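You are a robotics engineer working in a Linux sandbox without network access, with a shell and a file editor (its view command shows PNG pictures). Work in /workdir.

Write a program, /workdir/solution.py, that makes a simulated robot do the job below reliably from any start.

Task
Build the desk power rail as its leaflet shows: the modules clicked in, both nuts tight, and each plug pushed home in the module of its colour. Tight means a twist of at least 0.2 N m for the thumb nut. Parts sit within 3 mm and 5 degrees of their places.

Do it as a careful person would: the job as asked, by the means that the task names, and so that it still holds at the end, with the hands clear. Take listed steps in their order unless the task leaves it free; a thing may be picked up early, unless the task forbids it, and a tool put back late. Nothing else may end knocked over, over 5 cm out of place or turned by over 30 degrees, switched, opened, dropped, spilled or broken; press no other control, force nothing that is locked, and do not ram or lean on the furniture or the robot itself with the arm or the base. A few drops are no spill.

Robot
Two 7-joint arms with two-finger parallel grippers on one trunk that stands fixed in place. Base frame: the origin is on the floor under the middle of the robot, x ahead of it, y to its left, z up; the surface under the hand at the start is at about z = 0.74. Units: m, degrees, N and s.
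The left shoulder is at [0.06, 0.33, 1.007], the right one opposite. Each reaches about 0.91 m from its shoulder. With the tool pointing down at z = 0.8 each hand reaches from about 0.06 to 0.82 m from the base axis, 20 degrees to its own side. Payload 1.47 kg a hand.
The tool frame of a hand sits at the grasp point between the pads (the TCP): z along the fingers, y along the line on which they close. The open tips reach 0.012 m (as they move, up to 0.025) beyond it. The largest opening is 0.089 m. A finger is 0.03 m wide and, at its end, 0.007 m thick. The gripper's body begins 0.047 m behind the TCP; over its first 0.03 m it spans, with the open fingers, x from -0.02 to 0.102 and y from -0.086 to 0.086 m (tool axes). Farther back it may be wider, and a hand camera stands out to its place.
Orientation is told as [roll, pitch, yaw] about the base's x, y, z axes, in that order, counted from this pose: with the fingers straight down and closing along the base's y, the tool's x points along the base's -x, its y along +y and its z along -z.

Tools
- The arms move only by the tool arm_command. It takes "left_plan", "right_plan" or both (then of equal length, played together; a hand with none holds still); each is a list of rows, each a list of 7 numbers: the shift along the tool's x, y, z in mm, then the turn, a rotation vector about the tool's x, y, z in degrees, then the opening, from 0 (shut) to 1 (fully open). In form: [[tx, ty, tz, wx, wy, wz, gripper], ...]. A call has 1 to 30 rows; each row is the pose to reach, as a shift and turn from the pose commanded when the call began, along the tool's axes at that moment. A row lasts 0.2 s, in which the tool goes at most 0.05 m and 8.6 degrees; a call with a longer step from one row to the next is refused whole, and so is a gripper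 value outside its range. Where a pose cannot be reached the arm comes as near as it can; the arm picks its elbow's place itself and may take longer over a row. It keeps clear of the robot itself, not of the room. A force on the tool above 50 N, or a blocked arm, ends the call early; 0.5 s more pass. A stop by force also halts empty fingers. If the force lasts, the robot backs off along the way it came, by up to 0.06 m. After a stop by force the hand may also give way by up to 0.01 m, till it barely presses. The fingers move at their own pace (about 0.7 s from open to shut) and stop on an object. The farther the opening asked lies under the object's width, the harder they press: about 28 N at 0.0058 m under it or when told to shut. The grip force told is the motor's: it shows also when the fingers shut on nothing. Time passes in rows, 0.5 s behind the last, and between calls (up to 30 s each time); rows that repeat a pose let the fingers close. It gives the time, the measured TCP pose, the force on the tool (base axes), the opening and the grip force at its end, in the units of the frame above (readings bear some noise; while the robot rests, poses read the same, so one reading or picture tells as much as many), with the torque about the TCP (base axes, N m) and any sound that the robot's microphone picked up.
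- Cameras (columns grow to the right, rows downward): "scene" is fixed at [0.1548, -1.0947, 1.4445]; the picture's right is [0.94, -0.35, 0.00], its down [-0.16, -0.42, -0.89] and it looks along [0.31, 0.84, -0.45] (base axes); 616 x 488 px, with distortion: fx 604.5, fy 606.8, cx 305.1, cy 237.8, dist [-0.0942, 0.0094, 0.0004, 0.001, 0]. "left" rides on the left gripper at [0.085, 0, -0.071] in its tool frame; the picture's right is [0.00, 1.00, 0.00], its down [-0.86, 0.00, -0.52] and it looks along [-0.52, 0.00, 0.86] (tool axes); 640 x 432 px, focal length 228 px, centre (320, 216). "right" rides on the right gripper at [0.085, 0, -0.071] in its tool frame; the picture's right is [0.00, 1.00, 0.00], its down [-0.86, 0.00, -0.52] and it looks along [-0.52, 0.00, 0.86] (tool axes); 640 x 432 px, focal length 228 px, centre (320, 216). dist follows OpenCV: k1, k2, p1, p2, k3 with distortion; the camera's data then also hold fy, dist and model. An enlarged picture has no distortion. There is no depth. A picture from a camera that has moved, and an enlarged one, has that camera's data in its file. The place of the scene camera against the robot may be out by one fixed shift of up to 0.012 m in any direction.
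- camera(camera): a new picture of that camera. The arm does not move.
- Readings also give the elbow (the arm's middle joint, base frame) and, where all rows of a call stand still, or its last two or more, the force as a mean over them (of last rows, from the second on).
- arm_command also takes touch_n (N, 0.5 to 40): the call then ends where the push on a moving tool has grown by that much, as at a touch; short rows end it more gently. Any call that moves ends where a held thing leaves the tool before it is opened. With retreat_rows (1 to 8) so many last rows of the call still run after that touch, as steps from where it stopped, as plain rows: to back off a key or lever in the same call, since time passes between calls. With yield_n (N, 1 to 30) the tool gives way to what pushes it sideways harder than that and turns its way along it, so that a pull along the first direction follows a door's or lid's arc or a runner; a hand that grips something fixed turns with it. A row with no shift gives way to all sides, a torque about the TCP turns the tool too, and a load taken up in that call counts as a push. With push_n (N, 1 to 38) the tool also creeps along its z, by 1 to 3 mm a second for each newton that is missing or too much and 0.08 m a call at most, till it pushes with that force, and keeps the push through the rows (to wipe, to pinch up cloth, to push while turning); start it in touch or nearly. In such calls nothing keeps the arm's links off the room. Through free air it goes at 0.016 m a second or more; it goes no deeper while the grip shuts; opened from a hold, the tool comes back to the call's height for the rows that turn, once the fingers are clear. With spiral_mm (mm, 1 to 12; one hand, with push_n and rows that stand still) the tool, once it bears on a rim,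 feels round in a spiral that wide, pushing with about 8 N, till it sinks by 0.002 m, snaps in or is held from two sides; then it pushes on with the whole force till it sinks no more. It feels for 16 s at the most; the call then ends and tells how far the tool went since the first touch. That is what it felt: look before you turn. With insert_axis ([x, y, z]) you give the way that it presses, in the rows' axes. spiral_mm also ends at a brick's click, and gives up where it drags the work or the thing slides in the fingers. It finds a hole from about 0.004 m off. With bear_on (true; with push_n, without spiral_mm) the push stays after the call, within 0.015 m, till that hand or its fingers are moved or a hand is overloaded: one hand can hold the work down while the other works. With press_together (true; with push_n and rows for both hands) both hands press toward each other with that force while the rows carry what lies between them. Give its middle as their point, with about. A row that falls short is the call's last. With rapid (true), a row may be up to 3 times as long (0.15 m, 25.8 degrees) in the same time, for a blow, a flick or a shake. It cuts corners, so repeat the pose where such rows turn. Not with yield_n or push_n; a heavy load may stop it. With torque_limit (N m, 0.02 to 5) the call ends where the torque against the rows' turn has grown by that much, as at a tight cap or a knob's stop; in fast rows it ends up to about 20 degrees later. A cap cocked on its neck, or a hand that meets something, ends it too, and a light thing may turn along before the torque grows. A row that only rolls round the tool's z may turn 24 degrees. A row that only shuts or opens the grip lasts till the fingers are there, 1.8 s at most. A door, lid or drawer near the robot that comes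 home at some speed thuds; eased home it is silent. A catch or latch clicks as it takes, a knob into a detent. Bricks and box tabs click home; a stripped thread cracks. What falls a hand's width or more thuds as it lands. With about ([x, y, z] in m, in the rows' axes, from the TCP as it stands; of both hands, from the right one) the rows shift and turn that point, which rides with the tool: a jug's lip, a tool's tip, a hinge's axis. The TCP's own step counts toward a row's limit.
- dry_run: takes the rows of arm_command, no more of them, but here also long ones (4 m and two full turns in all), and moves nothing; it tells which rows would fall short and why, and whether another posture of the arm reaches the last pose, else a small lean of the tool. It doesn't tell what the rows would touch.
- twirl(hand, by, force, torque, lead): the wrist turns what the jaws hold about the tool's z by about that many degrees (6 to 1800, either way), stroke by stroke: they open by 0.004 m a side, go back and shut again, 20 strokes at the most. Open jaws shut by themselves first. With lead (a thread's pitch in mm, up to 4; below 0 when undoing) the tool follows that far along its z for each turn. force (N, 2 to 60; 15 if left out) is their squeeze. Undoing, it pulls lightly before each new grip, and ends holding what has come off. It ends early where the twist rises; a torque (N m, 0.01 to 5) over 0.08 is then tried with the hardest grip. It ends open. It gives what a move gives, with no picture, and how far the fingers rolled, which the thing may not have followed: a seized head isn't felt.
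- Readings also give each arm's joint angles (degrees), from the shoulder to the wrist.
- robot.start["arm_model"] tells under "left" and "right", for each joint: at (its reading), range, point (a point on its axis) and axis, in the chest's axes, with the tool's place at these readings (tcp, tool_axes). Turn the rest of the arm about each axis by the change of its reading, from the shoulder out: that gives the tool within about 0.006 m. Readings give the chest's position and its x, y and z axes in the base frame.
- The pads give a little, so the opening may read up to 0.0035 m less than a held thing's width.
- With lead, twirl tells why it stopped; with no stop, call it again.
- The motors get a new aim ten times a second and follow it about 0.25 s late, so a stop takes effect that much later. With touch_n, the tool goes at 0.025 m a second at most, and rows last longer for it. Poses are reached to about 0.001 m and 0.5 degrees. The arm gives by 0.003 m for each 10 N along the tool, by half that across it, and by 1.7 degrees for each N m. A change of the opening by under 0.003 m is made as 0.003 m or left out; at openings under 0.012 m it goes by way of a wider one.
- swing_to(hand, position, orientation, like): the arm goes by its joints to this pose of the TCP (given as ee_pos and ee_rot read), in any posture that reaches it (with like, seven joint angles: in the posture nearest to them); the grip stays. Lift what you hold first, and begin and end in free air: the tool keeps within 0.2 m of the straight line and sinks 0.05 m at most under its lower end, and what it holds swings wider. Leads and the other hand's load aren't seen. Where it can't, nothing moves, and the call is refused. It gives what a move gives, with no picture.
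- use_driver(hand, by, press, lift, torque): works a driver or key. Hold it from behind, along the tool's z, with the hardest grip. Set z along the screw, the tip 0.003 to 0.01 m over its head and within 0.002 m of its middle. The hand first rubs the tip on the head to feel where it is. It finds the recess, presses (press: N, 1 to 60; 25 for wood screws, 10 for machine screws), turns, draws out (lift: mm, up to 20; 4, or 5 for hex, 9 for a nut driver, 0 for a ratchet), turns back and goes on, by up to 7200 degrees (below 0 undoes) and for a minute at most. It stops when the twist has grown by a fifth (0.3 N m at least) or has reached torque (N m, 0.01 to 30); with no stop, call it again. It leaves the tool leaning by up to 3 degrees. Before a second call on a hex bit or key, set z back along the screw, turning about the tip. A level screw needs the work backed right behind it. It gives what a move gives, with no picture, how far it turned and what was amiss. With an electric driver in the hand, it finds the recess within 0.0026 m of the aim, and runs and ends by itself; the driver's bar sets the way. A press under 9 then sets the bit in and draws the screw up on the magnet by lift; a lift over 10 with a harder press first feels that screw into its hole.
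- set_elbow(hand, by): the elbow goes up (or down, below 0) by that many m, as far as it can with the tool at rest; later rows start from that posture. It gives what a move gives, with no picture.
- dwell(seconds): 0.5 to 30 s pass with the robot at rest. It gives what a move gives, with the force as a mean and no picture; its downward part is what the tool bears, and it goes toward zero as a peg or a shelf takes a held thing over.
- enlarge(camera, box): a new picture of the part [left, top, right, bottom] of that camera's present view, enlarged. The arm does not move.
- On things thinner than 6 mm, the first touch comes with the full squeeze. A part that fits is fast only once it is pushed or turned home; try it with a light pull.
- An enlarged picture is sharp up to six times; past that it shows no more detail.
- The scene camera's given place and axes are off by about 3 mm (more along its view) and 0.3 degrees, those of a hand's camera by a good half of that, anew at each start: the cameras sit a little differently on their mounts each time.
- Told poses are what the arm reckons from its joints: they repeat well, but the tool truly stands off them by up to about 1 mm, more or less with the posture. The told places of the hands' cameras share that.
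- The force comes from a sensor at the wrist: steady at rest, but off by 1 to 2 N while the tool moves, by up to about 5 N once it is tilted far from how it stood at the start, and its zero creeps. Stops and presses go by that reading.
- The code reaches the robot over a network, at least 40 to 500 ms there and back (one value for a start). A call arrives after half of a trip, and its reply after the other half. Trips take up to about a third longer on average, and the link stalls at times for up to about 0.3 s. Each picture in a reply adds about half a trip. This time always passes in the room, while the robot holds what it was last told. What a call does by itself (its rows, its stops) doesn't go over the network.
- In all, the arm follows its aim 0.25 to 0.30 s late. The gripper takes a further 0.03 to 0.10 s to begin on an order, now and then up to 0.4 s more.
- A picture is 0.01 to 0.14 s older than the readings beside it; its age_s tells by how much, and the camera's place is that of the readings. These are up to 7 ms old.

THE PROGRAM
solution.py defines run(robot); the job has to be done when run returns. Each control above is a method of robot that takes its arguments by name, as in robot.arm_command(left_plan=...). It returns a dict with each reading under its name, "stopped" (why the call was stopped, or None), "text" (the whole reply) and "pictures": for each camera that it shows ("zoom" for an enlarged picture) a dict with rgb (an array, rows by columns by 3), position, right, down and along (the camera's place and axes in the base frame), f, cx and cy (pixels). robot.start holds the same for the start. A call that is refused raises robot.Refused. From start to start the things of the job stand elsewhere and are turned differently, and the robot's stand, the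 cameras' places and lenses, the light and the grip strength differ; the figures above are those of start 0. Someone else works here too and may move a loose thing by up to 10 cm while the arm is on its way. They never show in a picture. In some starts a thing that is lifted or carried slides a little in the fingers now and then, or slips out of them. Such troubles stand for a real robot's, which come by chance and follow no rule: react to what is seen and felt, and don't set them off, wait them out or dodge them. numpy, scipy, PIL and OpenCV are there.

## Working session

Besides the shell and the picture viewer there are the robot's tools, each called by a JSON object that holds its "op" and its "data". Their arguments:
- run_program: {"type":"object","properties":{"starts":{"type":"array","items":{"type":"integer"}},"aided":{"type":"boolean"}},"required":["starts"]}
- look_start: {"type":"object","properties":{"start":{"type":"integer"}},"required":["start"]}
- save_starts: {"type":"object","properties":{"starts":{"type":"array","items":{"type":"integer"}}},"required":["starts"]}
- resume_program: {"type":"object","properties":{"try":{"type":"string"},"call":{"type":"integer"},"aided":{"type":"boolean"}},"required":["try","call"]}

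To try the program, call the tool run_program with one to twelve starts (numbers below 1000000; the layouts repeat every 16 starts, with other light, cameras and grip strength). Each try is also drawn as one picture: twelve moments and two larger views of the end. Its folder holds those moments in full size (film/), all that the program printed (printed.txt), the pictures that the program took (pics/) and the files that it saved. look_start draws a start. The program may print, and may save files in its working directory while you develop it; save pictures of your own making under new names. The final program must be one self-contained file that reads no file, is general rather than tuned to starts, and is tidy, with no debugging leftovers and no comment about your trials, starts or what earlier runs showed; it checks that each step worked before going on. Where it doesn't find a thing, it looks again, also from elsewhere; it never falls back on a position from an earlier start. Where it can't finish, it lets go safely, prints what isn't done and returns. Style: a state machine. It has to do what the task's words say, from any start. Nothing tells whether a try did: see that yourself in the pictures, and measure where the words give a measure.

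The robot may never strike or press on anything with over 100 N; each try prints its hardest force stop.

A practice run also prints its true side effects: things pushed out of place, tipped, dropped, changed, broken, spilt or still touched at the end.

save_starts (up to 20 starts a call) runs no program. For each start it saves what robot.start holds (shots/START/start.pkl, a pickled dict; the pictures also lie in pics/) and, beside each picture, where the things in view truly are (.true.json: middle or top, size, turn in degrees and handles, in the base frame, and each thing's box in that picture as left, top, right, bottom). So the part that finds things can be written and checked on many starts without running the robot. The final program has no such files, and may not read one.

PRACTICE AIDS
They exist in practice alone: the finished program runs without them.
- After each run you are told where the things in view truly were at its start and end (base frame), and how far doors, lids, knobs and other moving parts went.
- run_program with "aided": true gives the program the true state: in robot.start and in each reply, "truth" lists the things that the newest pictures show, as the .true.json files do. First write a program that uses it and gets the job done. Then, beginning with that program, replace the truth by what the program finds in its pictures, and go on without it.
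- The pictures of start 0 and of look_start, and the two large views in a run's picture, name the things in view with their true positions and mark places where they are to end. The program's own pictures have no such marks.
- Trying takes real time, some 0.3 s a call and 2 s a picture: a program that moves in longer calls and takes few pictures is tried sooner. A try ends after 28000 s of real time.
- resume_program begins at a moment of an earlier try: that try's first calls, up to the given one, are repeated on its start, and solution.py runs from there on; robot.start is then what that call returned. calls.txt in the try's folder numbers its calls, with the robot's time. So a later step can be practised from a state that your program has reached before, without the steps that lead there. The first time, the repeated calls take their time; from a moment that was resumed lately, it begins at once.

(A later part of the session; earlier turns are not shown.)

View /workdir/view/last.png

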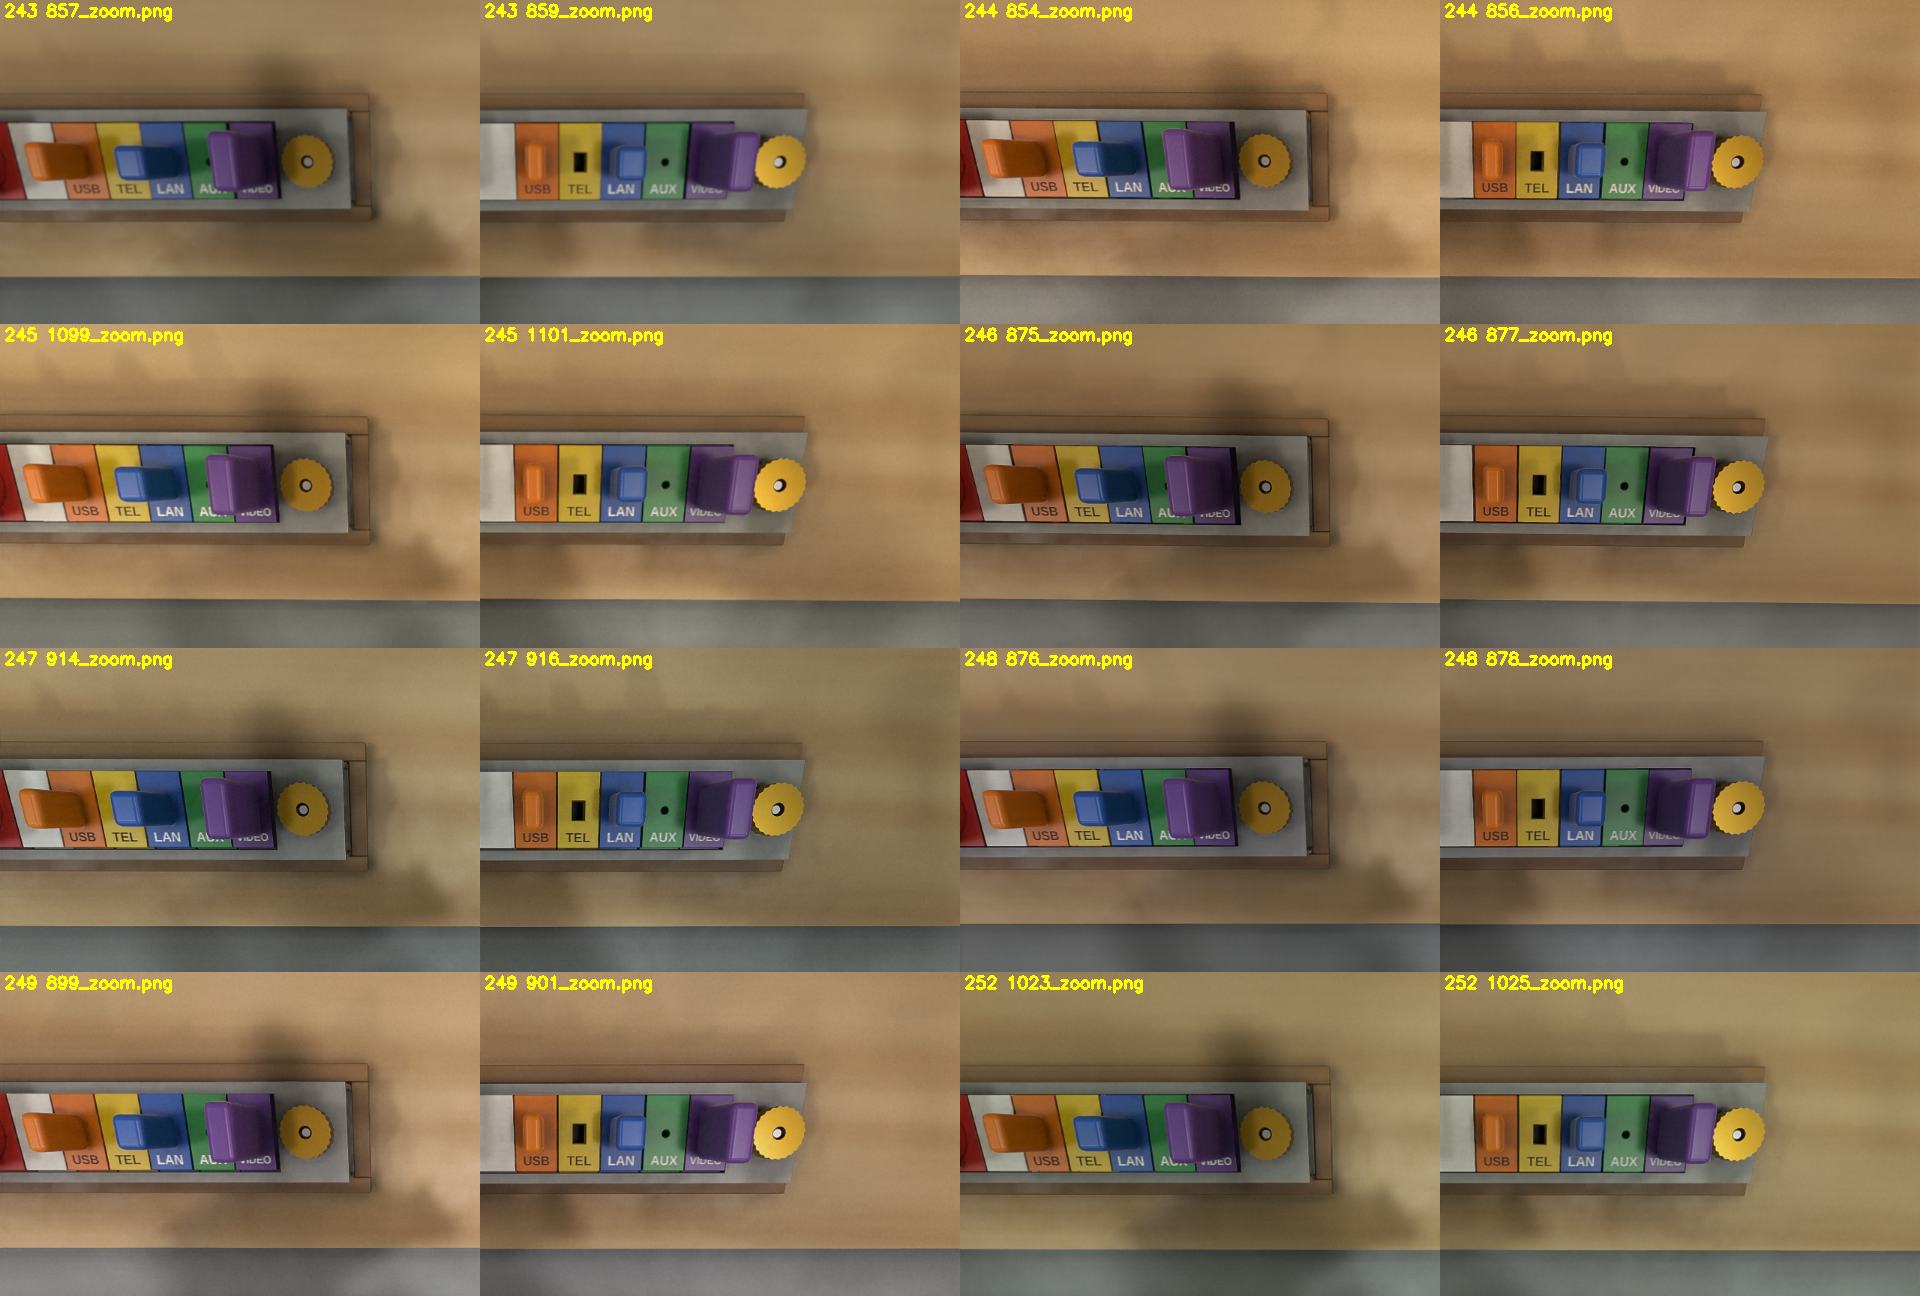

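{"op": "run_program", "data": {"starts": [250,251,253,254,255,256,257,258]}}

```text
start 250: the program ran to its end; ended at 2119 s after 864 calls; force stops 0; side effects: none; picture: runs/035_start250/film.png
truly, at the start (base frame, m): end block middle [0.598, -0.226, 0.769], turned -99.0 degrees; end block middle [0.766, -0.07, 0.769], turned 73.0 degrees; rail fascia middle [0.675, 0.015, 0.763], turned -90.0 degrees; switch module middle [0.763, 0.074, 0.774], turned 136.0 degrees; white socket module middle [0.484, 0.322, 0.763], turned 79.0 degrees; white socket module middle [0.747, 0.401, 0.772], turned 50.0 degrees; red socket module middle [0.51, 0.24, 0.772], turned 114.0 degrees; blank module middle [0.656, -0.35, 0.769], turned 126.0 degrees; usb module middle [0.468, -0.357, 0.751], turned -156.0 degrees; phone module middle [0.751, -0.427, 0.751], turned -97.0 degrees; network module middle [0.579, -0.364, 0.769], turned -95.0 degrees; audio module middle [0.512, -0.307, 0.769], turned -165.0 degrees; video module middle [0.585, -0.283, 0.769], turned 106.0 degrees; thumb nut middle [0.666, -0.281, 0.765], turned 51.0 degrees; thumb nut middle [0.808, -0.262, 0.765], turned 38.0 degrees; red charger middle [0.76, 0.315, 0.787], turned -90.0 degrees
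truly, at the end (base frame, m): end block middle [0.579, -0.166, 0.774], turned 90.0 degrees; end block middle [0.579, 0.195, 0.774], turned 91.0 degrees; rail fascia middle [0.579, 0.016, 0.782], turned -90.0 degrees; switch module middle [0.579, 0.153, 0.779], turned 90.0 degrees; white socket module middle [0.579, 0.06, 0.777], turned -90.0 degrees; white socket module middle [0.579, 0.107, 0.777], turned 90.0 degrees; red socket module middle [0.579, 0.014, 0.777], turned -90.0 degrees; blank module middle [0.579, -0.02, 0.777], turned 90.0 degrees; usb module middle [0.579, -0.043, 0.777], turned -90.0 degrees; phone module middle [0.579, -0.066, 0.777], turned -90.0 degrees; network module middle [0.579, -0.089, 0.777], turned -90.0 degrees; audio module middle [0.579, -0.112, 0.777], turned -90.0 degrees; video module middle [0.579, -0.135, 0.777], turned -90.0 degrees; thumb nut middle [0.579, -0.166, 0.795], turned 159.0 degrees; thumb nut middle [0.579, 0.196, 0.795], turned 136.0 degrees; red charger middle [0.579, 0.014, 0.8], turned -90.0 degrees
Setback with the second end block, could not line the part up over its seat: the part slipped from the fingers.
The power rail is built.

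start 251: the program ran to its end; ended at 1966 s after 891 calls; force stops 0; side effects: none; picture: runs/035_start251/film.png
truly, at the start (base frame, m): end block middle [0.751, -0.09, 0.769], turned -166.0 degrees; end block middle [0.705, -0.145, 0.769], turned -90.0 degrees; rail fascia middle [0.625, 0.065, 0.763], turned -90.0 degrees; switch module middle [0.625, 0.302, 0.774], turned -1.0 degrees; white socket module middle [0.469, 0.425, 0.772], turned 38.0 degrees; white socket module middle [0.617, 0.486, 0.763], turned -98.0 degrees; red socket module middle [0.707, 0.136, 0.772], turned 54.0 degrees; blank module middle [0.689, -0.212, 0.769], turned 125.0 degrees; usb module middle [0.535, -0.227, 0.769], turned -41.0 degrees; phone module middle [0.589, -0.311, 0.769], turned -128.0 degrees; network module middle [0.408, -0.277, 0.754], turned -152.0 degrees; audio module middle [0.691, -0.357, 0.754], turned -108.0 degrees; video module middle [0.674, -0.262, 0.769], turned -104.0 degrees; thumb nut middle [0.465, -0.192, 0.765], turned -164.0 degrees; thumb nut middle [0.738, -0.272, 0.765], turned -35.0 degrees; red charger middle [0.71, 0.365, 0.787], turned -90.0 degrees
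truly, at the end (base frame, m): end block middle [0.53, -0.117, 0.774], turned -90.0 degrees; rail fascia middle [0.529, 0.063, 0.782], turned -90.0 degrees; white socket module middle [0.529, 0.11, 0.777], turned -90.0 degrees; white socket module middle [0.529, 0.156, 0.777], turned -90.0 degrees; red socket module middle [0.529, 0.064, 0.777], turned -90.0 degrees; blank module middle [0.529, 0.029, 0.777], turned 90.0 degrees; usb module middle [0.529, 0.006, 0.777], turned -90.0 degrees; phone module middle [0.529, -0.017, 0.777], turned -90.0 degrees; network module middle [0.529, -0.04, 0.777], turned -90.0 degrees; audio module middle [0.529, -0.063, 0.777], turned -90.0 degrees; video module middle [0.529, -0.086, 0.777], turned -90.0 degrees; thumb nut middle [0.529, 0.245, 0.795], turned -56.0 degrees; thumb nut middle [0.529, -0.117, 0.795], turned 70.0 degrees; red charger middle [0.529, 0.064, 0.8], turned -90.0 degrees; orange usb stick middle [0.529, 0.006, 0.8], turned -90.0 degrees; blue network tester middle [0.529, -0.04, 0.8], turned -90.0 degrees
Setback with the usb module, could not set the part on the table for a better grasp: a pose was out of reach.
The power rail is built.

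start 253: the program ran to its end; ended at 2262 s after 976 calls; force stops 0; side effects: none; picture: runs/035_start253/film.png
truly, at the start (base frame, m): end block middle [0.712, -0.03, 0.769], turned -153.0 degrees; end block middle [0.732, -0.109, 0.769], turned -8.0 degrees; rail fascia middle [0.625, -0.035, 0.763], turned -90.0 degrees; switch module middle [0.433, 0.272, 0.765], turned 170.0 degrees; white socket module middle [0.735, 0.348, 0.772], turned 76.0 degrees; white socket module middle [0.578, 0.205, 0.772], turned -87.0 degrees; red socket module middle [0.456, 0.145, 0.772], turned -9.0 degrees; blank module middle [0.757, -0.37, 0.769], turned -16.0 degrees; usb module middle [0.738, -0.444, 0.761], turned -86.0 degrees; phone module middle [0.586, -0.408, 0.769], turned -69.0 degrees; network module middle [0.461, -0.315, 0.769], turned 160.0 degrees; audio module middle [0.64, -0.32, 0.769], turned 125.0 degrees; video module middle [0.51, -0.447, 0.751], turned 93.0 degrees; thumb nut middle [0.662, -0.418, 0.765], turned -66.0 degrees; thumb nut middle [0.757, -0.195, 0.765], turned -11.0 degrees; red charger middle [0.71, 0.265, 0.787], turned -90.0 degrees
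truly, at the end (base frame, m): end block middle [0.531, 0.145, 0.774], turned 90.0 degrees; end block middle [0.529, -0.217, 0.774], turned 90.0 degrees; rail fascia middle [0.53, -0.036, 0.782], turned -90.0 degrees; switch module middle [0.531, 0.102, 0.779], turned 90.0 degrees; white socket module middle [0.531, 0.056, 0.777], turned 90.0 degrees; white socket module middle [0.53, 0.01, 0.777], turned 90.0 degrees; red socket module middle [0.53, -0.036, 0.777], turned -90.0 degrees; blank module middle [0.53, -0.07, 0.777], turned 90.0 degrees; usb module middle [0.53, -0.093, 0.777], turned -90.0 degrees; phone module middle [0.53, -0.116, 0.777], turned -91.0 degrees; network module middle [0.53, -0.139, 0.777], turned -90.0 degrees; audio module middle [0.53, -0.162, 0.777], turned -90.0 degrees; video module middle [0.529, -0.185, 0.777], turned -90.0 degrees; thumb nut middle [0.529, -0.216, 0.795], turned 41.0 degrees; thumb nut middle [0.531, 0.146, 0.795], turned 97.0 degrees; red charger middle [0.53, -0.036, 0.8], turned -90.0 degrees
Setback with the second white socket module, could not line the part up over its seat: the part slipped from the fingers.
Setback with the audio module, could not set the part on the table for a better grasp: the part slipped from the fingers.
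Setback with the video module, could not line the part up over its seat: the part slipped from the fingers.
The power rail is built.

start 254: the program ran to its end; ended at 2083 s after 896 calls; force stops 0; side effects: none; picture: runs/035_start254/film.png
truly, at the start (base frame, m): end block middle [0.693, -0.139, 0.769], turned 151.0 degrees; end block middle [0.698, -0.039, 0.769], turned -46.0 degrees; rail fascia middle [0.625, 0.015, 0.763], turned -90.0 degrees; switch module middle [0.389, 0.307, 0.756], turned 79.0 degrees; white socket module middle [0.469, 0.376, 0.772], turned -55.0 degrees; white socket module middle [0.622, 0.351, 0.772], turned 59.0 degrees; red socket module middle [0.441, 0.177, 0.766], turned -29.0 degrees; blank module middle [0.596, -0.373, 0.769], turned -89.0 degrees; usb module middle [0.62, -0.296, 0.769], turned 132.0 degrees; phone module middle [0.758, -0.312, 0.769], turned -15.0 degrees; network module middle [0.671, -0.321, 0.769], turned -180.0 degrees; audio module middle [0.712, -0.407, 0.754], turned -51.0 degrees; video module middle [0.464, -0.405, 0.754], turned -79.0 degrees; thumb nut middle [0.684, -0.244, 0.765], turned 54.0 degrees; thumb nut middle [0.563, -0.277, 0.765], turned 149.0 degrees; red charger middle [0.71, 0.315, 0.787], turned -90.0 degrees
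truly, at the end (base frame, m): end block middle [0.53, -0.166, 0.774], turned 90.0 degrees; end block middle [0.529, 0.195, 0.774], turned 90.0 degrees; rail fascia middle [0.53, 0.015, 0.782], turned -90.0 degrees; switch module middle [0.53, 0.152, 0.779], turned -90.0 degrees; white socket module middle [0.53, 0.106, 0.777], turned 90.0 degrees; white socket module middle [0.53, 0.06, 0.777], turned -90.0 degrees; red socket module middle [0.53, 0.014, 0.777], turned -90.0 degrees; blank module middle [0.53, -0.021, 0.777], turned 90.0 degrees; usb module middle [0.53, -0.043, 0.777], turned -90.0 degrees; phone module middle [0.53, -0.066, 0.777], turned -90.0 degrees; network module middle [0.53, -0.089, 0.777], turned -90.0 degrees; audio module middle [0.53, -0.112, 0.777], turned -90.0 degrees; video module middle [0.53, -0.135, 0.777], turned -90.0 degrees; thumb nut middle [0.53, 0.195, 0.795], turned -175.0 degrees; thumb nut middle [0.53, -0.167, 0.795], turned -106.0 degrees; red charger middle [0.53, 0.014, 0.8], turned -90.0 degrees
Setback with the second thumb nut, could not take up the leaflet's next step: the second thumb nut is not to be seen.
The power rail is built.

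start 255: the program ran to its end; ended at 359 s after 191 calls; force stops 0; side effects: pr switch is still touched; picture: runs/035_start255/film.png
truly, at the start (base frame, m): end block middle [0.741, -0.015, 0.769], turned -158.0 degrees; end block middle [0.746, 0.053, 0.769], turned 53.0 degrees; rail fascia middle [0.625, 0.065, 0.763], turned -90.0 degrees; switch module middle [0.614, 0.492, 0.764], turned -89.0 degrees; white socket module middle [0.474, 0.431, 0.772], turned 161.0 degrees; white socket module middle [0.515, 0.347, 0.772], turned -92.0 degrees; red socket module middle [0.691, 0.141, 0.772], turned 98.0 degrees; blank module middle [0.428, -0.242, 0.751], turned -33.0 degrees; usb module middle [0.6, -0.245, 0.772], turned -90.0 degrees; phone module middle [0.765, -0.307, 0.769], turned -73.0 degrees; network module middle [0.53, -0.22, 0.769], turned 143.0 degrees; audio module middle [0.657, -0.225, 0.769], turned 18.0 degrees; video module middle [0.51, -0.3, 0.772], turned -90.0 degrees; thumb nut middle [0.585, -0.302, 0.765], turned -130.0 degrees; thumb nut middle [0.667, -0.304, 0.765], turned -51.0 degrees; red charger middle [0.71, 0.365, 0.787], turned -90.0 degrees
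truly, at the end (base frame, m): end block middle [0.741, -0.015, 0.769], turned -158.0 degrees; rail fascia middle [0.625, 0.065, 0.763], turned -90.0 degrees; switch module middle [0.355, 0.42, 0.969], turned 0.0 degrees; white socket module middle [0.474, 0.431, 0.772], turned 161.0 degrees; white socket module middle [0.515, 0.347, 0.772], turned -92.0 degrees; red socket module middle [0.691, 0.141, 0.772], turned 98.0 degrees; blank module middle [0.428, -0.242, 0.751], turned -33.0 degrees; usb module middle [0.6, -0.245, 0.772], turned -90.0 degrees; phone module middle [0.765, -0.307, 0.769], turned -73.0 degrees; network module middle [0.53, -0.22, 0.769], turned 143.0 degrees; audio module middle [0.657, -0.225, 0.769], turned 18.0 degrees; video module middle [0.51, -0.3, 0.772], turned -90.0 degrees; thumb nut middle [0.585, -0.302, 0.765], turned -130.0 degrees; thumb nut middle [0.667, -0.304, 0.765], turned -51.0 degrees; red charger middle [0.71, 0.365, 0.787], turned -90.0 degrees; orange usb stick middle [0.71, 0.305, 0.786], turned -90.0 degrees
Setback with the switch module, could not line the part up over its seat: the part slipped from the fingers.
Setback with the switch module, could not line the part up over its seat: the part slipped from the fingers.
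Setback with the switch module, could not see that the part sits in its place: there is no way to the pose.
Setback with the switch module, could not see that the part sits in its place: there is no way to the pose.
Setback with the switch module, could not see that the part sits in its place: there is no way to the pose.
Setback with the switch module, could not see that the part sits in its place: there is no way to the pose.
Setback with the switch module, could not see that the part sits in its place: there is no way to the pose.
Setback with the switch module, could not see that the part sits in its place: there is no way to the pose.
Setback with the switch module, could not see that the part sits in its place: there is no way to the pose.
Setback with the switch module, could not see that the part sits in its place: there is no way to the pose.
Not done (could not see that the part sits in its place: there is no way to the pose): switch module, first white socket module, second white socket module, red socket module, blank module, usb module, phone module, network module, audio module, video module, first end block, second end block, fascia, first thumb nut, second thumb nut, red charger, usb stick, network tester, video stick.

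start 256: the program ran to its end; ended at 2007 s after 800 calls; force stops 0; side effects: none; picture: runs/035_start256/film.png
truly, at the start (base frame, m): end block middle [0.526, -0.182, 0.769], turned 132.0 degrees; end block middle [0.743, -0.161, 0.769], turned 17.0 degrees; rail fascia middle [0.625, 0.065, 0.763], turned -90.0 degrees; switch module middle [0.688, 0.444, 0.774], turned 78.0 degrees; white socket module middle [0.605, 0.445, 0.772], turned 3.0 degrees; white socket module middle [0.705, 0.105, 0.772], turned -58.0 degrees; red socket module middle [0.462, 0.286, 0.772], turned -161.0 degrees; blank module middle [0.693, -0.338, 0.763], turned -90.0 degrees; usb module middle [0.43, -0.219, 0.759], turned -172.0 degrees; phone module middle [0.596, -0.378, 0.751], turned -3.0 degrees; network module middle [0.746, -0.322, 0.769], turned -105.0 degrees; audio module middle [0.593, -0.247, 0.769], turned 88.0 degrees; video module middle [0.522, -0.285, 0.769], turned 66.0 degrees; thumb nut middle [0.681, -0.211, 0.765], turned 28.0 degrees; thumb nut middle [0.755, -0.257, 0.765], turned 51.0 degrees; red charger middle [0.71, 0.365, 0.787], turned -90.0 degrees
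truly, at the end (base frame, m): end block middle [0.531, -0.117, 0.774], turned 90.0 degrees; rail fascia middle [0.53, 0.064, 0.782], turned -90.0 degrees; switch module middle [0.53, 0.202, 0.779], turned -90.0 degrees; white socket module middle [0.53, 0.156, 0.777], turned 90.0 degrees; white socket module middle [0.53, 0.11, 0.777], turned 90.0 degrees; red socket module middle [0.53, 0.064, 0.777], turned -90.0 degrees; blank module middle [0.53, 0.03, 0.777], turned 90.0 degrees; usb module middle [0.53, 0.007, 0.777], turned -90.0 degrees; phone module middle [0.53, -0.016, 0.777], turned -90.0 degrees; network module middle [0.53, -0.039, 0.777], turned -90.0 degrees; audio module middle [0.531, -0.062, 0.777], turned -90.0 degrees; video module middle [0.531, -0.085, 0.777], turned -90.0 degrees; thumb nut middle [0.53, 0.246, 0.795], turned 134.0 degrees; thumb nut middle [0.531, -0.116, 0.795], turned -24.0 degrees; red charger middle [0.53, 0.064, 0.8], turned -90.0 degrees; orange usb stick middle [0.53, 0.007, 0.8], turned -90.0 degrees
The power rail is built.

start 257: the program ran to its end; ended at 1981 s after 795 calls; force stops 1, the hardest at 50 N; side effects: none; picture: runs/035_start257/film.png
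truly, at the start (base frame, m): end block middle [0.75, -0.197, 0.769], turned -22.0 degrees; end block middle [0.731, -0.086, 0.769], turned 47.0 degrees; rail fascia middle [0.625, -0.085, 0.763], turned -90.0 degrees; switch module middle [0.597, 0.241, 0.774], turned 164.0 degrees; white socket module middle [0.671, 0.301, 0.772], turned 81.0 degrees; white socket module middle [0.458, 0.118, 0.772], turned 167.0 degrees; red socket module middle [0.696, -0.011, 0.772], turned -45.0 degrees; blank module middle [0.458, -0.411, 0.769], turned 171.0 degrees; usb module middle [0.747, -0.513, 0.754], turned -113.0 degrees; phone module middle [0.417, -0.358, 0.754], turned -150.0 degrees; network module middle [0.51, -0.34, 0.772], turned -90.0 degrees; audio module middle [0.509, -0.452, 0.769], turned 179.0 degrees; video module middle [0.733, -0.345, 0.769], turned -57.0 degrees; thumb nut middle [0.65, -0.389, 0.765], turned -40.0 degrees; thumb nut middle [0.664, -0.468, 0.765], turned 21.0 degrees; red charger middle [0.71, 0.215, 0.787], turned -90.0 degrees
truly, at the end (base frame, m): end block middle [0.531, -0.266, 0.774], turned 90.0 degrees; rail fascia middle [0.531, -0.085, 0.782], turned -90.0 degrees; switch module middle [0.531, 0.053, 0.779], turned 90.0 degrees; white socket module middle [0.531, 0.007, 0.777], turned -90.0 degrees; white socket module middle [0.531, -0.039, 0.777], turned -90.0 degrees; red socket module middle [0.531, -0.085, 0.777], turned -90.0 degrees; blank module middle [0.531, -0.12, 0.777], turned -90.0 degrees; usb module middle [0.531, -0.143, 0.777], turned -90.0 degrees; phone module middle [0.531, -0.165, 0.777], turned -90.0 degrees; network module middle [0.531, -0.189, 0.777], turned -90.0 degrees; audio module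 middle [0.531, -0.211, 0.777], turned -90.0 degrees; video module middle [0.531, -0.234, 0.777], turned -90.0 degrees; thumb nut middle [0.531, 0.096, 0.795], turned 64.0 degrees; thumb nut middle [0.531, -0.266, 0.795], turned 127.0 degrees; red charger middle [0.531, -0.085, 0.8], turned -90.0 degrees; orange usb stick middle [0.531, -0.143, 0.8], turned -90.0 degrees
Setback with the video module, could not press the part home with the finger tips: stopped in row 3 (right hand): the force on the tool passed its limit at 50 N (the readings are from after the stop); the commanded pose is now the measured one.
The power rail is built.

start 258: the program ran to its end; ended at 1918 s after 856 calls; force stops 0; side effects: none; picture: runs/035_start258/film.png
truly, at the start (base frame, m): end block middle [0.743, 0.013, 0.769], turned -54.0 degrees; end block middle [0.733, -0.198, 0.769], turned -120.0 degrees; rail fascia middle [0.625, 0.015, 0.763], turned -90.0 degrees; switch module middle [0.486, 0.293, 0.774], turned -159.0 degrees; white socket module middle [0.522, 0.401, 0.772], turned 127.0 degrees; white socket module middle [0.606, 0.275, 0.772], turned 104.0 degrees; red socket module middle [0.437, 0.07, 0.764], turned 7.0 degrees; blank module middle [0.46, -0.391, 0.751], turned 77.0 degrees; usb module middle [0.6, -0.372, 0.769], turned -68.0 degrees; phone module middle [0.649, -0.242, 0.769], turned 174.0 degrees; network module middle [0.518, -0.437, 0.751], turned 21.0 degrees; audio module middle [0.681, 0.06, 0.769], turned 172.0 degrees; video module middle [0.554, -0.317, 0.769], turned -114.0 degrees; thumb nut middle [0.415, -0.273, 0.747], turned -44.0 degrees; thumb nut middle [0.735, -0.368, 0.765], turned 76.0 degrees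; red charger middle [0.71, 0.315, 0.787], turned -90.0 degrees
truly, at the end (base frame, m): end block middle [0.53, -0.166, 0.774], turned -90.0 degrees; rail fascia middle [0.529, 0.015, 0.782], turned -90.0 degrees; switch module middle [0.529, 0.153, 0.779], turned 90.0 degrees; white socket module middle [0.529, 0.107, 0.777], turned -90.0 degrees; white socket module middle [0.529, 0.061, 0.777], turned -90.0 degrees; red socket module middle [0.529, 0.015, 0.777], turned -90.0 degrees; blank module middle [0.529, -0.019, 0.777], turned -90.0 degrees; usb module middle [0.529, -0.042, 0.777], turned -90.0 degrees; phone module middle [0.529, -0.065, 0.777], turned -90.0 degrees; network module middle [0.529, -0.088, 0.777], turned -90.0 degrees; audio module middle [0.529, -0.111, 0.777], turned -90.0 degrees; video module middle [0.529, -0.134, 0.777], turned -90.0 degrees; thumb nut middle [0.529, 0.197, 0.795], turned 42.0 degrees; thumb nut middle [0.529, -0.165, 0.795], turned -180.0 degrees; red charger middle [0.529, 0.015, 0.8], turned -90.0 degrees; orange usb stick middle [0.529, -0.042, 0.8], turned -90.0 degrees
The power rail is built.
```

View /workdir/runs/035_start255/film.png

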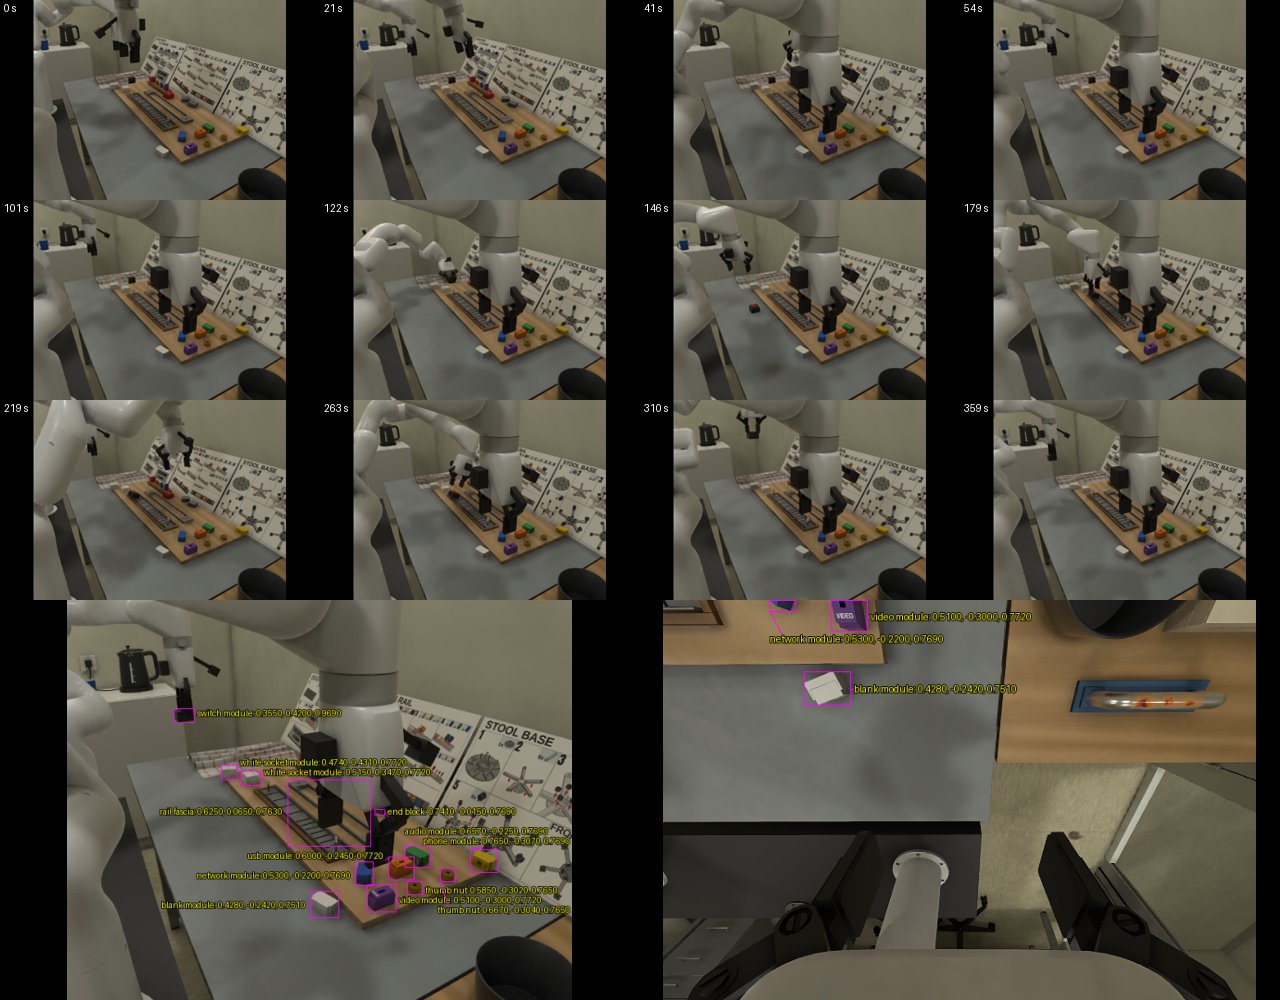

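```bash
cd /workdir && cut -c1-260 runs/035_start255/calls.txt | sed -n 60,200p; ls runs/035_start255/pics | grep png | tail -60 | tr '\n' ' '; wc -l src/*
```

```text
60 147.6 s arm_command
61 149.8 s swing_to
62 153.5 s arm_command
63 153.6 s enlarge
64 157.3 s arm_command
65 158.6 s arm_command
66 161.5 s swing_to
67 165.4 s arm_command
68 165.5 s enlarge
69 167.2 s arm_command
70 169.1 s arm_command
71 170.7 s arm_command
72 171.8 s arm_command
73 173.2 s arm_command
74 178.6 s arm_command
75 180.5 s arm_command
76 182.6 s arm_command
77 183.9 s arm_command
78 186.2 s swing_to
79 190.5 s arm_command
80 191.8 s arm_command
81 192.0 s enlarge
82 194.6 s arm_command
83 194.7 s enlarge
84 197.4 s arm_command
85 197.6 s enlarge
86 200.1 s arm_command
87 200.3 s enlarge
88 204.5 s arm_command
89 208.8 s arm_command
90 209.0 s enlarge
91 210.4 s arm_command
92 211.8 s arm_command
93 215.2 s swing_to
94 219.5 s arm_command
95 219.6 s enlarge
96 222.2 s arm_command
97 222.3 s enlarge
98 224.9 s arm_command
99 225.1 s enlarge
100 248.4 s arm_command
101 251.1 s arm_command
102 251.2 s enlarge
103 253.8 s arm_command
104 253.9 s enlarge
105 262.9 s arm_command
106 263.1 s enlarge
107 264.9 s arm_command
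108 266.7 s arm_command
109 268.4 s arm_command
110 269.4 s arm_command
111 270.9 s arm_command
112 277.8 s arm_command
113 280.5 s arm_command
114 280.6 s enlarge
115 282.5 s arm_command
116 284.8 s arm_command
117 286.4 s arm_command
118 288.8 s arm_command
119 290.1 s arm_command
120 292.4 s arm_command
121 293.6 s arm_command
122 295.2 s arm_command
123 296.5 s arm_command
124 298.0 s arm_command
125 299.2 s arm_command
126 300.7 s arm_command
127 302.0 s arm_command
128 303.5 s arm_command
129 304.8 s arm_command
130 306.3 s arm_command
131 307.6 s arm_command
132 309.0 s arm_command
133 310.3 s arm_command
134 311.8 s arm_command
135 313.1 s arm_command
136 314.5 s arm_command
137 315.8 s arm_command
138 317.2 s arm_command
139 318.5 s arm_command
140 320.1 s arm_command
141 321.4 s arm_command
142 322.9 s arm_command
143 324.2 s arm_command
144 325.6 s arm_command
145 326.9 s arm_command
146 328.4 s arm_command
147 329.7 s arm_command
148 331.1 s arm_command
149 332.4 s arm_command
150 333.8 s arm_command
151 335.1 s arm_command
152 336.6 s arm_command
153 337.9 s arm_command
154 339.3 s arm_command
155 340.6 s arm_command
156 342.0 s arm_command
157 343.5 s arm_command
158 345.0 s arm_command
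159 346.3 s arm_command
160 347.7 s arm_command
161 349.1 s arm_command
162 350.5 s arm_command
163 351.8 s arm_command
164 353.3 s arm_command
165 354.6 s arm_command
166 358.6 s arm_command
000_left.png 000_right.png 000_scene.png 005_zoom.png 006_zoom.png 010_zoom.png 011_zoom.png 014_right.png 016_zoom.png 019_zoom.png 023_zoom.png 025_zoom.png 028_zoom.png 030_zoom.png 033_zoom.png 035_zoom.png 039_zoom.png 042_zoom.png 044_zoom.png 047_zoom.png 051_zoom.png 054_zoom.png 057_zoom.png 067_zoom.png 074_zoom.png 080_zoom.png 086_zoom.png 102_zoom.png 104_zoom.png 106_zoom.png 108_zoom.png 112_zoom.png 118_zoom.png 120_zoom.png 122_zoom.png 126_zoom.png 128_zoom.png 131_zoom.png 140_zoom.png    102 src/a_geom.py
    66 src/b_kin.py
   267 src/c_arm.py
   147 src/d_shape.py
   107 src/e_fit.py
   157 src/f_kit.py
   365 src/g_sight.py
   305 src/h_bench.py
   283 src/i_plan.py
   515 src/j_job.py
  2314 total
```

```bash
cd /workdir && cat src/b_kin.py src/c_arm.py
```

```text
# -------------------------------------------------------------- kinematics

class Kinematics:
    """One arm's chain, solved for many poses at once (angles in radians)."""

    def __init__(self, model, chest):
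        self.q0 = np.radians(model["at"])
        self.low, self.high = np.radians(model["range"]).T
        self.axes = unit(np.array(model["axis"]) @ chest[:3, :3].T)
        self.points = apply(chest, model["point"])
        self.tool = chest @ pose(model["tcp"], np.array(model["tool_axes"]).T)
        self.shoulder = self.points[0]

    def forward(self, q):
        """Tool rotations and places, and each joint's axis and point."""
        n = len(q)
        R, t = np.tile(np.eye(3), (n, 1, 1)), np.zeros((n, 3))
        axes, points = np.empty((n, 7, 3)), np.empty((n, 7, 3))
        for j, (a, p) in enumerate(zip(self.axes, self.points)):
            axes[:, j], points[:, j] = R @ a, R @ p + t
            K = np.cross(np.eye(3), a)
            d = (q[:, j] - self.q0[j])[:, None, None]
            R = R @ (np.eye(3) + np.sin(d) * K + (1 - np.cos(d)) * (K @ K))
            t = points[:, j] - R @ p
        return R @ self.tool[:3, :3], R @ self.tool[:3, 3] + t, axes, points

    def converge(self, targets, q, rounds, settle=0.3):
        """Damped least squares that draws the elbow upward; gives joints and misses."""
        q = q.copy()
        for _ in range(rounds + 1):
            R, t, axes, points = self.forward(q)
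            spin = Rotation.from_matrix(targets[:, :3, :3] @ R.transpose(0, 2, 1)).as_rotvec()
            miss = np.hstack([targets[:, :3, 3] - t, 0.2 * spin])
            J = np.concatenate([np.cross(axes, t[:, None] - points), 0.2 * axes], axis=2)
            size = np.linalg.norm(miss, axis=1)
            damping = (1e-5 + 0.05 * size ** 2)[:, None, None] * np.eye(6)
            pull = np.zeros_like(q)
            pull[:, 2] = -settle * q[:, 2]
            rest = miss - np.einsum("njk,nj->nk", J, pull)
            step = pull + (J @ np.linalg.solve(J.transpose(0, 2, 1) @ J + damping, rest[..., None]))[..., 0]
            step *= np.minimum(1, 0.5 / (np.abs(step).max(axis=1, keepdims=True) + 1e-9))
            q[:, :6] = np.clip(q + step, self.low, self.high)[:, :6]
            q[:, 6] += step[:, 6]
        return q, size

    def slack(self, q):
        """Least room left to a joint's end (degrees) or to the stretched or folded arm (mm)."""
        ends = np.degrees(np.minimum(q - self.low, self.high - q)).min(axis=1)
        wrist = self.forward(q)[3][:, 4] - self.shoulder
        stretch, fold = 0.648 - np.linalg.norm(wrist, axis=1), np.hypot(*wrist[:, :2].T) - 0.17
        return np.minimum(ends, np.minimum(stretch, fold) / MM)

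    def solve(self, targets):
        """An elbow-up posture for each target and its slack (negative: out of reach)."""
        targets = np.asarray(targets)
        wrist = targets[:, :3, 3] - 0.25 * targets[:, :3, 2] - self.shoulder
        q = np.tile(np.radians([0.0, 10, 0, 80, 0, 70, 0]), (len(targets), 1))
        q[:, 0] = np.arctan2(wrist[:, 1], wrist[:, 0]) * self.axes[0][2]
        R = self.forward(q)[0]
        twist = Rotation.from_matrix(R.transpose(0, 2, 1) @ targets[:, :3, :3]).as_quat()
        q[:, 6] += 2 * np.arctan2(twist[:, 2], twist[:, 3]) * np.sign(self.axes[6] @ self.tool[:3, 2])
        q, miss = self.converge(targets, q, 25)
        q[:, 6] = (q[:, 6] + np.pi) % (2 * np.pi) - np.pi
        return q, np.where(miss < 1 * MM, self.slack(q), -1.0)


# ---------------------------------------------------------- arms and cameras

FULL_GAP = 88.8 * MM
ROW_SHIFT, ROW_TURN = 40 * MM, 8.0
GIVE_PER_NEWTON, SPREAD_PER_NEWTON = 0.65 * MM, 0.25 * MM
NOMINAL_MOUNT = pose([0.085, 0, -0.071], np.array([Y, -unit([0.8563, 0, 0.5165]), unit([-0.5165, 0, 0.8563])]).T)


class Setback(Exception):
    """A step did not work out; the state machine looks again and retries."""


class Dropped(Setback):
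    """The part has left the fingers."""


class OutOfReach(Setback):
    """The arm fell short of a pose."""


class Refusal(Setback):
    """The robot refused a call, and nothing moved."""


class Picture:
    """A pinhole picture with the pose of its camera and of the hand that took it."""

    def __init__(self, shot, camera, tool, gap, balance=(0.0, 0.0)):
        self.rgb, self.balance = shot["rgb"], np.asarray(balance)
        self.f, self.centre = shot["f"], np.array([shot["cx"], shot["cy"]])
        self.camera, self.tool, self.gap, self.fingers = camera, tool, gap, finger_shape(gap)
        self.size = np.array(self.rgb.shape[1::-1])
        self.field = EdgeField(self)

    @property
    def eye(self):
        return self.camera[:3, 3]

    def project(self, points):
        local = (np.asarray(points) - self.eye) @ self.camera[:3, :3]
        return self.centre + self.f * local[..., :2] / np.maximum(local[..., 2:], 1e-3) - 0.5


class Link:
    """The robot's calls, keeping the newest readings and whether a snap has been heard."""

    def __init__(self, robot):
        self.robot, self.readings, self.snapped = robot, robot.start, False

    def __call__(self, name, **arguments):
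        try:
            reply = getattr(self.robot, name)(**arguments)
        except self.robot.Refused as refusal:
            raise Refusal(f"{name} was refused: {refusal}") from refusal
        if "left_ee_pos" in reply:
            self.readings = reply
        self.snapped |= any(line.startswith("heard") and "snap" in line for line in reply["text"].splitlines())
        return reply


class Arm:
    """One arm with its gripper and camera."""

    def __init__(self, link, side):
        self.link, self.side = link, side
        self.sign = 1 if side == "left" else -1
        start = link.readings
        chest = pose(start["chest position"], np.array(start["chest axes"]).T)
        self.chain = Kinematics(start["arm_model"][side], chest)
        self.aim, self.opening = self.tool, FULL_GAP
        self.holding, self.arrivals, self.zero = False, 0, np.zeros(3)
        self.home = pose([0.36, self.sign * 0.42, 1.0], hand_down(180))
        self.mount, self.told_mounts, self.balance = NOMINAL_MOUNT, [], np.zeros(2)

    def read(self, name):
        return self.link.readings[f"{self.side}_{name}"]

    @property
    def tool(self):
        R = Rotation.from_euler("xyz", self.read("ee_rot"), degrees=True).as_matrix()
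        return pose(self.read("ee_pos"), R @ FINGERS_DOWN)

    @property
    def joints(self):
        return np.radians(self.read("joint angles"))

    @property
    def gap(self):
        return self.read("finger_gap")

    @property
    def force(self):
        return np.array(self.read("contact_force")) - self.zero

    @property
    def awry(self):
        """Whether the arm has drifted far from its elbow-up posture."""
        q, slack = self.chain.solve([self.aim])
        return slack[0] > 0 and np.degrees(np.abs(q[0] - self.joints))[[2, 4]].max() > 60

    def play(self, poses, **options):
        """Run through the poses, a row each; tells whether a touch or a search ended the call."""
        while poses:
            start, local = self.aim, [inverse(self.aim) @ T for T in poses[:30]]
            wide = [i for i, T in enumerate(local) if i and np.linalg.norm(rotvec(T[:3, :3])) > 165]
            rows = [[*map(float, T[:3, 3] / MM), *map(float, rotvec(T[:3, :3])), float(self.opening / FULL_GAP)]
                    for T in local[:min(wide, default=30)]]
            reply = self.link("arm_command", **{f"{self.side}_plan": rows}, **options)
            self.aim, poses, stop = poses[len(rows) - 1], poses[len(rows):], reply["stopped"] or ""
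            short = "out of reach" in reply["text"]
            if "on the row's line" in stop:
                way = unit((self.aim - start)[:3, 3])
                self.aim = shifted(self.aim, way * (way @ (self.tool - self.aim)[:3, 3]))
            elif stop or short:
                self.aim, self.arrivals = self.tool, 0
            if "left the tool" in stop and self.holding:
                raise Dropped("the part slipped from the fingers")
            if stop and not options and "left the tool" not in stop or "passed its limit" in stop:
                raise Setback(stop)
            if short:
                raise OutOfReach("a pose was out of reach")
            if stop:
                return True
        return False

    def path(self, goal, start=None, step=ROW_SHIFT, wind=0):
        """Rows on a straight line that start and end gently; `wind` adds whole turns."""
        start = self.aim if start is None else start
        tilts = [align(-Z, T[:3, 2]) for T in (start, goal)]
        yaw = rotvec(tilts[1].T @ goal[:3, :3] @ start[:3, :3].T @ tilts[0])[2] + 360 * wind
        leans = [rotvec(t) for t in tilts]
        shift = goal[:3, 3] - start[:3, 3]
        way, sweep = np.linalg.norm(shift) + 1e-9, abs(yaw) + np.linalg.norm(leans[1] - leans[0]) + 1e-9
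        length = max(way / step, sweep / ROW_TURN, 1e-6)
        ease = min(1.0, length * min(3 * MM / way, 1.5 / sweep))
        marks = [0.0]
        while marks[-1] < length - 1e-9:
            left = length - marks[-1]
            marks.append(marks[-1] + (left if left < 1.7 * ease and len(marks) > 1 else
                                      min(1.0, ease + 1.5 * marks[-1], max(ease, 0.55 * left), left)))
        poses = []
        for s in 1 - np.array(marks[-2::-1]) / length:
            lean = Rotation.from_rotvec(leans[0] + s * (leans[1] - leans[0]), degrees=True).as_matrix()
            poses.append(pose(start[:3, 3] + s * shift, lean @ turn(Z, s * yaw) @ tilts[0].T @ start[:3, :3]))
        return poses

    def arrive(self, poses):
        """Play a path through free air; what the readings show of a drift of the aim is averaged in."""
        for _ in range(3):
            self.play(poses)
            shift, twist = apart(self.tool, poses[-1])
            astray = shift > 2 * MM or twist > 1.2
            self.arrivals = 1 if astray else self.arrivals + 1
            self.aim = blend(self.aim, self.tool, max(1 / self.arrivals, 0.15))
            if not astray:
                break
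            poses = self.path(poses[-1])
        self.zero = self.zero + self.force

    def line(self, goal):
        self.arrive(self.path(goal))

    def withdraw(self, shift):
        """Move off by a shift, or by as much of it as is in reach."""
        with contextlib.suppress(OutOfReach):
            self.line(shifted(self.aim, shift))

    def feel(self, shift, force=4):
        """Shift the tool slowly until it touches something; tells whether it did."""
        return self.play(self.path(shifted(self.aim, shift), step=5 * MM), touch_n=force)

    def bear(self, rows, force):
        """Press straight down with this force, while going through rows that may lead to the side."""
        self.play(rows, push_n=force, insert_axis=(self.aim[:3, :3].T @ -Z).tolist())
        depth = self.tool[2, 3] - self.force[2] * GIVE_PER_NEWTON
        self.aim, self.arrivals = pose([*self.aim[:2, 3], depth], self.aim[:3, :3]), 0

    def sidestep(self, shift):
        return [shifted(self.aim, share * shift) for share in (0.4, 0.7, 0.9, 1, 1)]

    def push(self, force, aside=0.0):
        """Press down, making up for the arm's outward give under load and easing off what presses sideways."""
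        load = self.force * (self.force[2] > 1)
        inward = unit((self.chain.shoulder - self.aim[:3, 3]) * [1, 1, 0])
        shift = inward * SPREAD_PER_NEWTON * (force - load[2]) + load * [1, 1, 0] * 0.3 * MM
        self.bear(self.sidestep(shift + aside), force)

    def rub(self, radius):
        """Press down lightly and go round in a spiral, out to this radius (mm) and back to the middle."""
        radii = radius * MM * (1 - np.abs(np.linspace(-1, 1, round(10 * radius))))
        self.bear([shifted(self.aim, r * turn(Z, 45 * k) @ X) for k, r in enumerate([*radii[1:], 0])], 8)

    def unload(self):
        """Take back the arm's wind-up after a push."""
        self.bear(self.sidestep((self.tool - self.aim)[:3, 3] * [1, 1, 0]), 2)

    def set_opening(self, gap):
        gap = float(np.clip(gap, 0, FULL_GAP))
        if abs(gap - self.opening) > 1 * MM:
            self.opening = gap
            self.play([self.aim])

    def follows(self, poses):
        """The least slack of the joints along these poses, from the present posture."""
        q, least = self.joints[None], []
        for T in poses[::-3][::-1]:
            q, miss = self.chain.converge(T[None], q, 4, settle=0.02)
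            least.append(self.chain.slack(q)[0] if miss[0] < 2 * MM else -90.0)
        return min(least[len(least) // 4:])

    def swing(self, goal):
        q, _ = self.chain.solve([goal])
        euler = Rotation.from_matrix(goal[:3, :3] @ FINGERS_DOWN).as_euler("xyz", degrees=True)
        reply = self.link("swing_to", hand=self.side, position=goal[:3, 3].tolist(),
                          orientation=euler.tolist(), like=np.degrees(q[0]).tolist())
        self.aim = self.tool if reply["stopped"] else goal

    def untangle(self, rise):
        """Draw back into free air and, if there is a way, swing into the elbow-up posture this far over home."""
        self.withdraw(max(0.96 + rise - self.aim[2, 3], 0.01) * Z)
        self.withdraw(min(0.5 - self.aim[0, 3], -0.01) * X)
        with contextlib.suppress(Refusal):
            self.swing(shifted(self.home, rise * Z))

    def twirl(self, degrees, **options):
        """Turn a nut stroke by stroke; tells whether the twist rose to the torque asked for."""
        reply = self.link("twirl", hand=self.side, by=degrees, **options)
        self.aim, self.opening, self.arrivals = self.tool, self.gap, 0
        return "rose to the torque" in reply["text"]

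    def wrap(self, shot):
        axes = np.array([shot["right"], shot["down"], shot["along"]]).T
        told = pose(shot["position"], Rotation.from_matrix(axes).as_matrix())
        self.told_mounts.append(inverse(self.tool) @ told)
        mounts = np.array(self.told_mounts)
        mean = pose(mounts[:, :3, 3].mean(axis=0), Rotation.from_matrix(mounts[:, :3, :3]).mean().as_matrix())
        tool = told @ inverse(mean)
        return Picture(shot, tool @ self.mount, tool, self.gap, self.balance)

    def picture(self, pixel=(320, 216), zoom=1.0):
        """A picture, enlarged round a pixel of the full view."""
        if zoom <= 1:
            return self.wrap(self.link("camera", camera=self.side)["pictures"][self.side])
        half = np.array([320, 216]) / zoom
        middle = np.clip(pixel, half, np.array([640, 432]) - half)
        box = [*map(float, middle - half), *map(float, middle + half)]
        return self.wrap(self.link("enlarge", camera=self.side, box=box)["pictures"]["zoom"])

    def close_up(self, point, span):
        """A picture that shows about `span` metres from top to bottom round the point."""
        local = apply(inverse(self.tool @ self.mount), point)
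        zoom = np.clip(432 * local[2] / (228 * span), 1.0, 6.0)
        return self.picture(np.array([320, 216]) + 228 * local[:2] / local[2], zoom)

    def calibrate(self):
        """Find how the camera sits on the hand, from the edges of the open finger tips."""
        pictures = [self.picture((column, 300), 4) for column in (210, 430)]
        for picture in pictures:
            picture.camera = NOMINAL_MOUNT
        starts = [pose(NOMINAL_MOUNT[:3, 2] * k * MM) for k in (-3, 0, 3)]
        leeway = (5, 5, 5, 0.15, 0.15, 0.15)
        score, T = max((fit(FINGER_TIPS, T, pictures, WIDE + FINE, leeway)[::-1] for T in starts), key=first)
        if score > 0.3:
            self.mount = inverse(T) @ NOMINAL_MOUNT
        return score > 0.3
```

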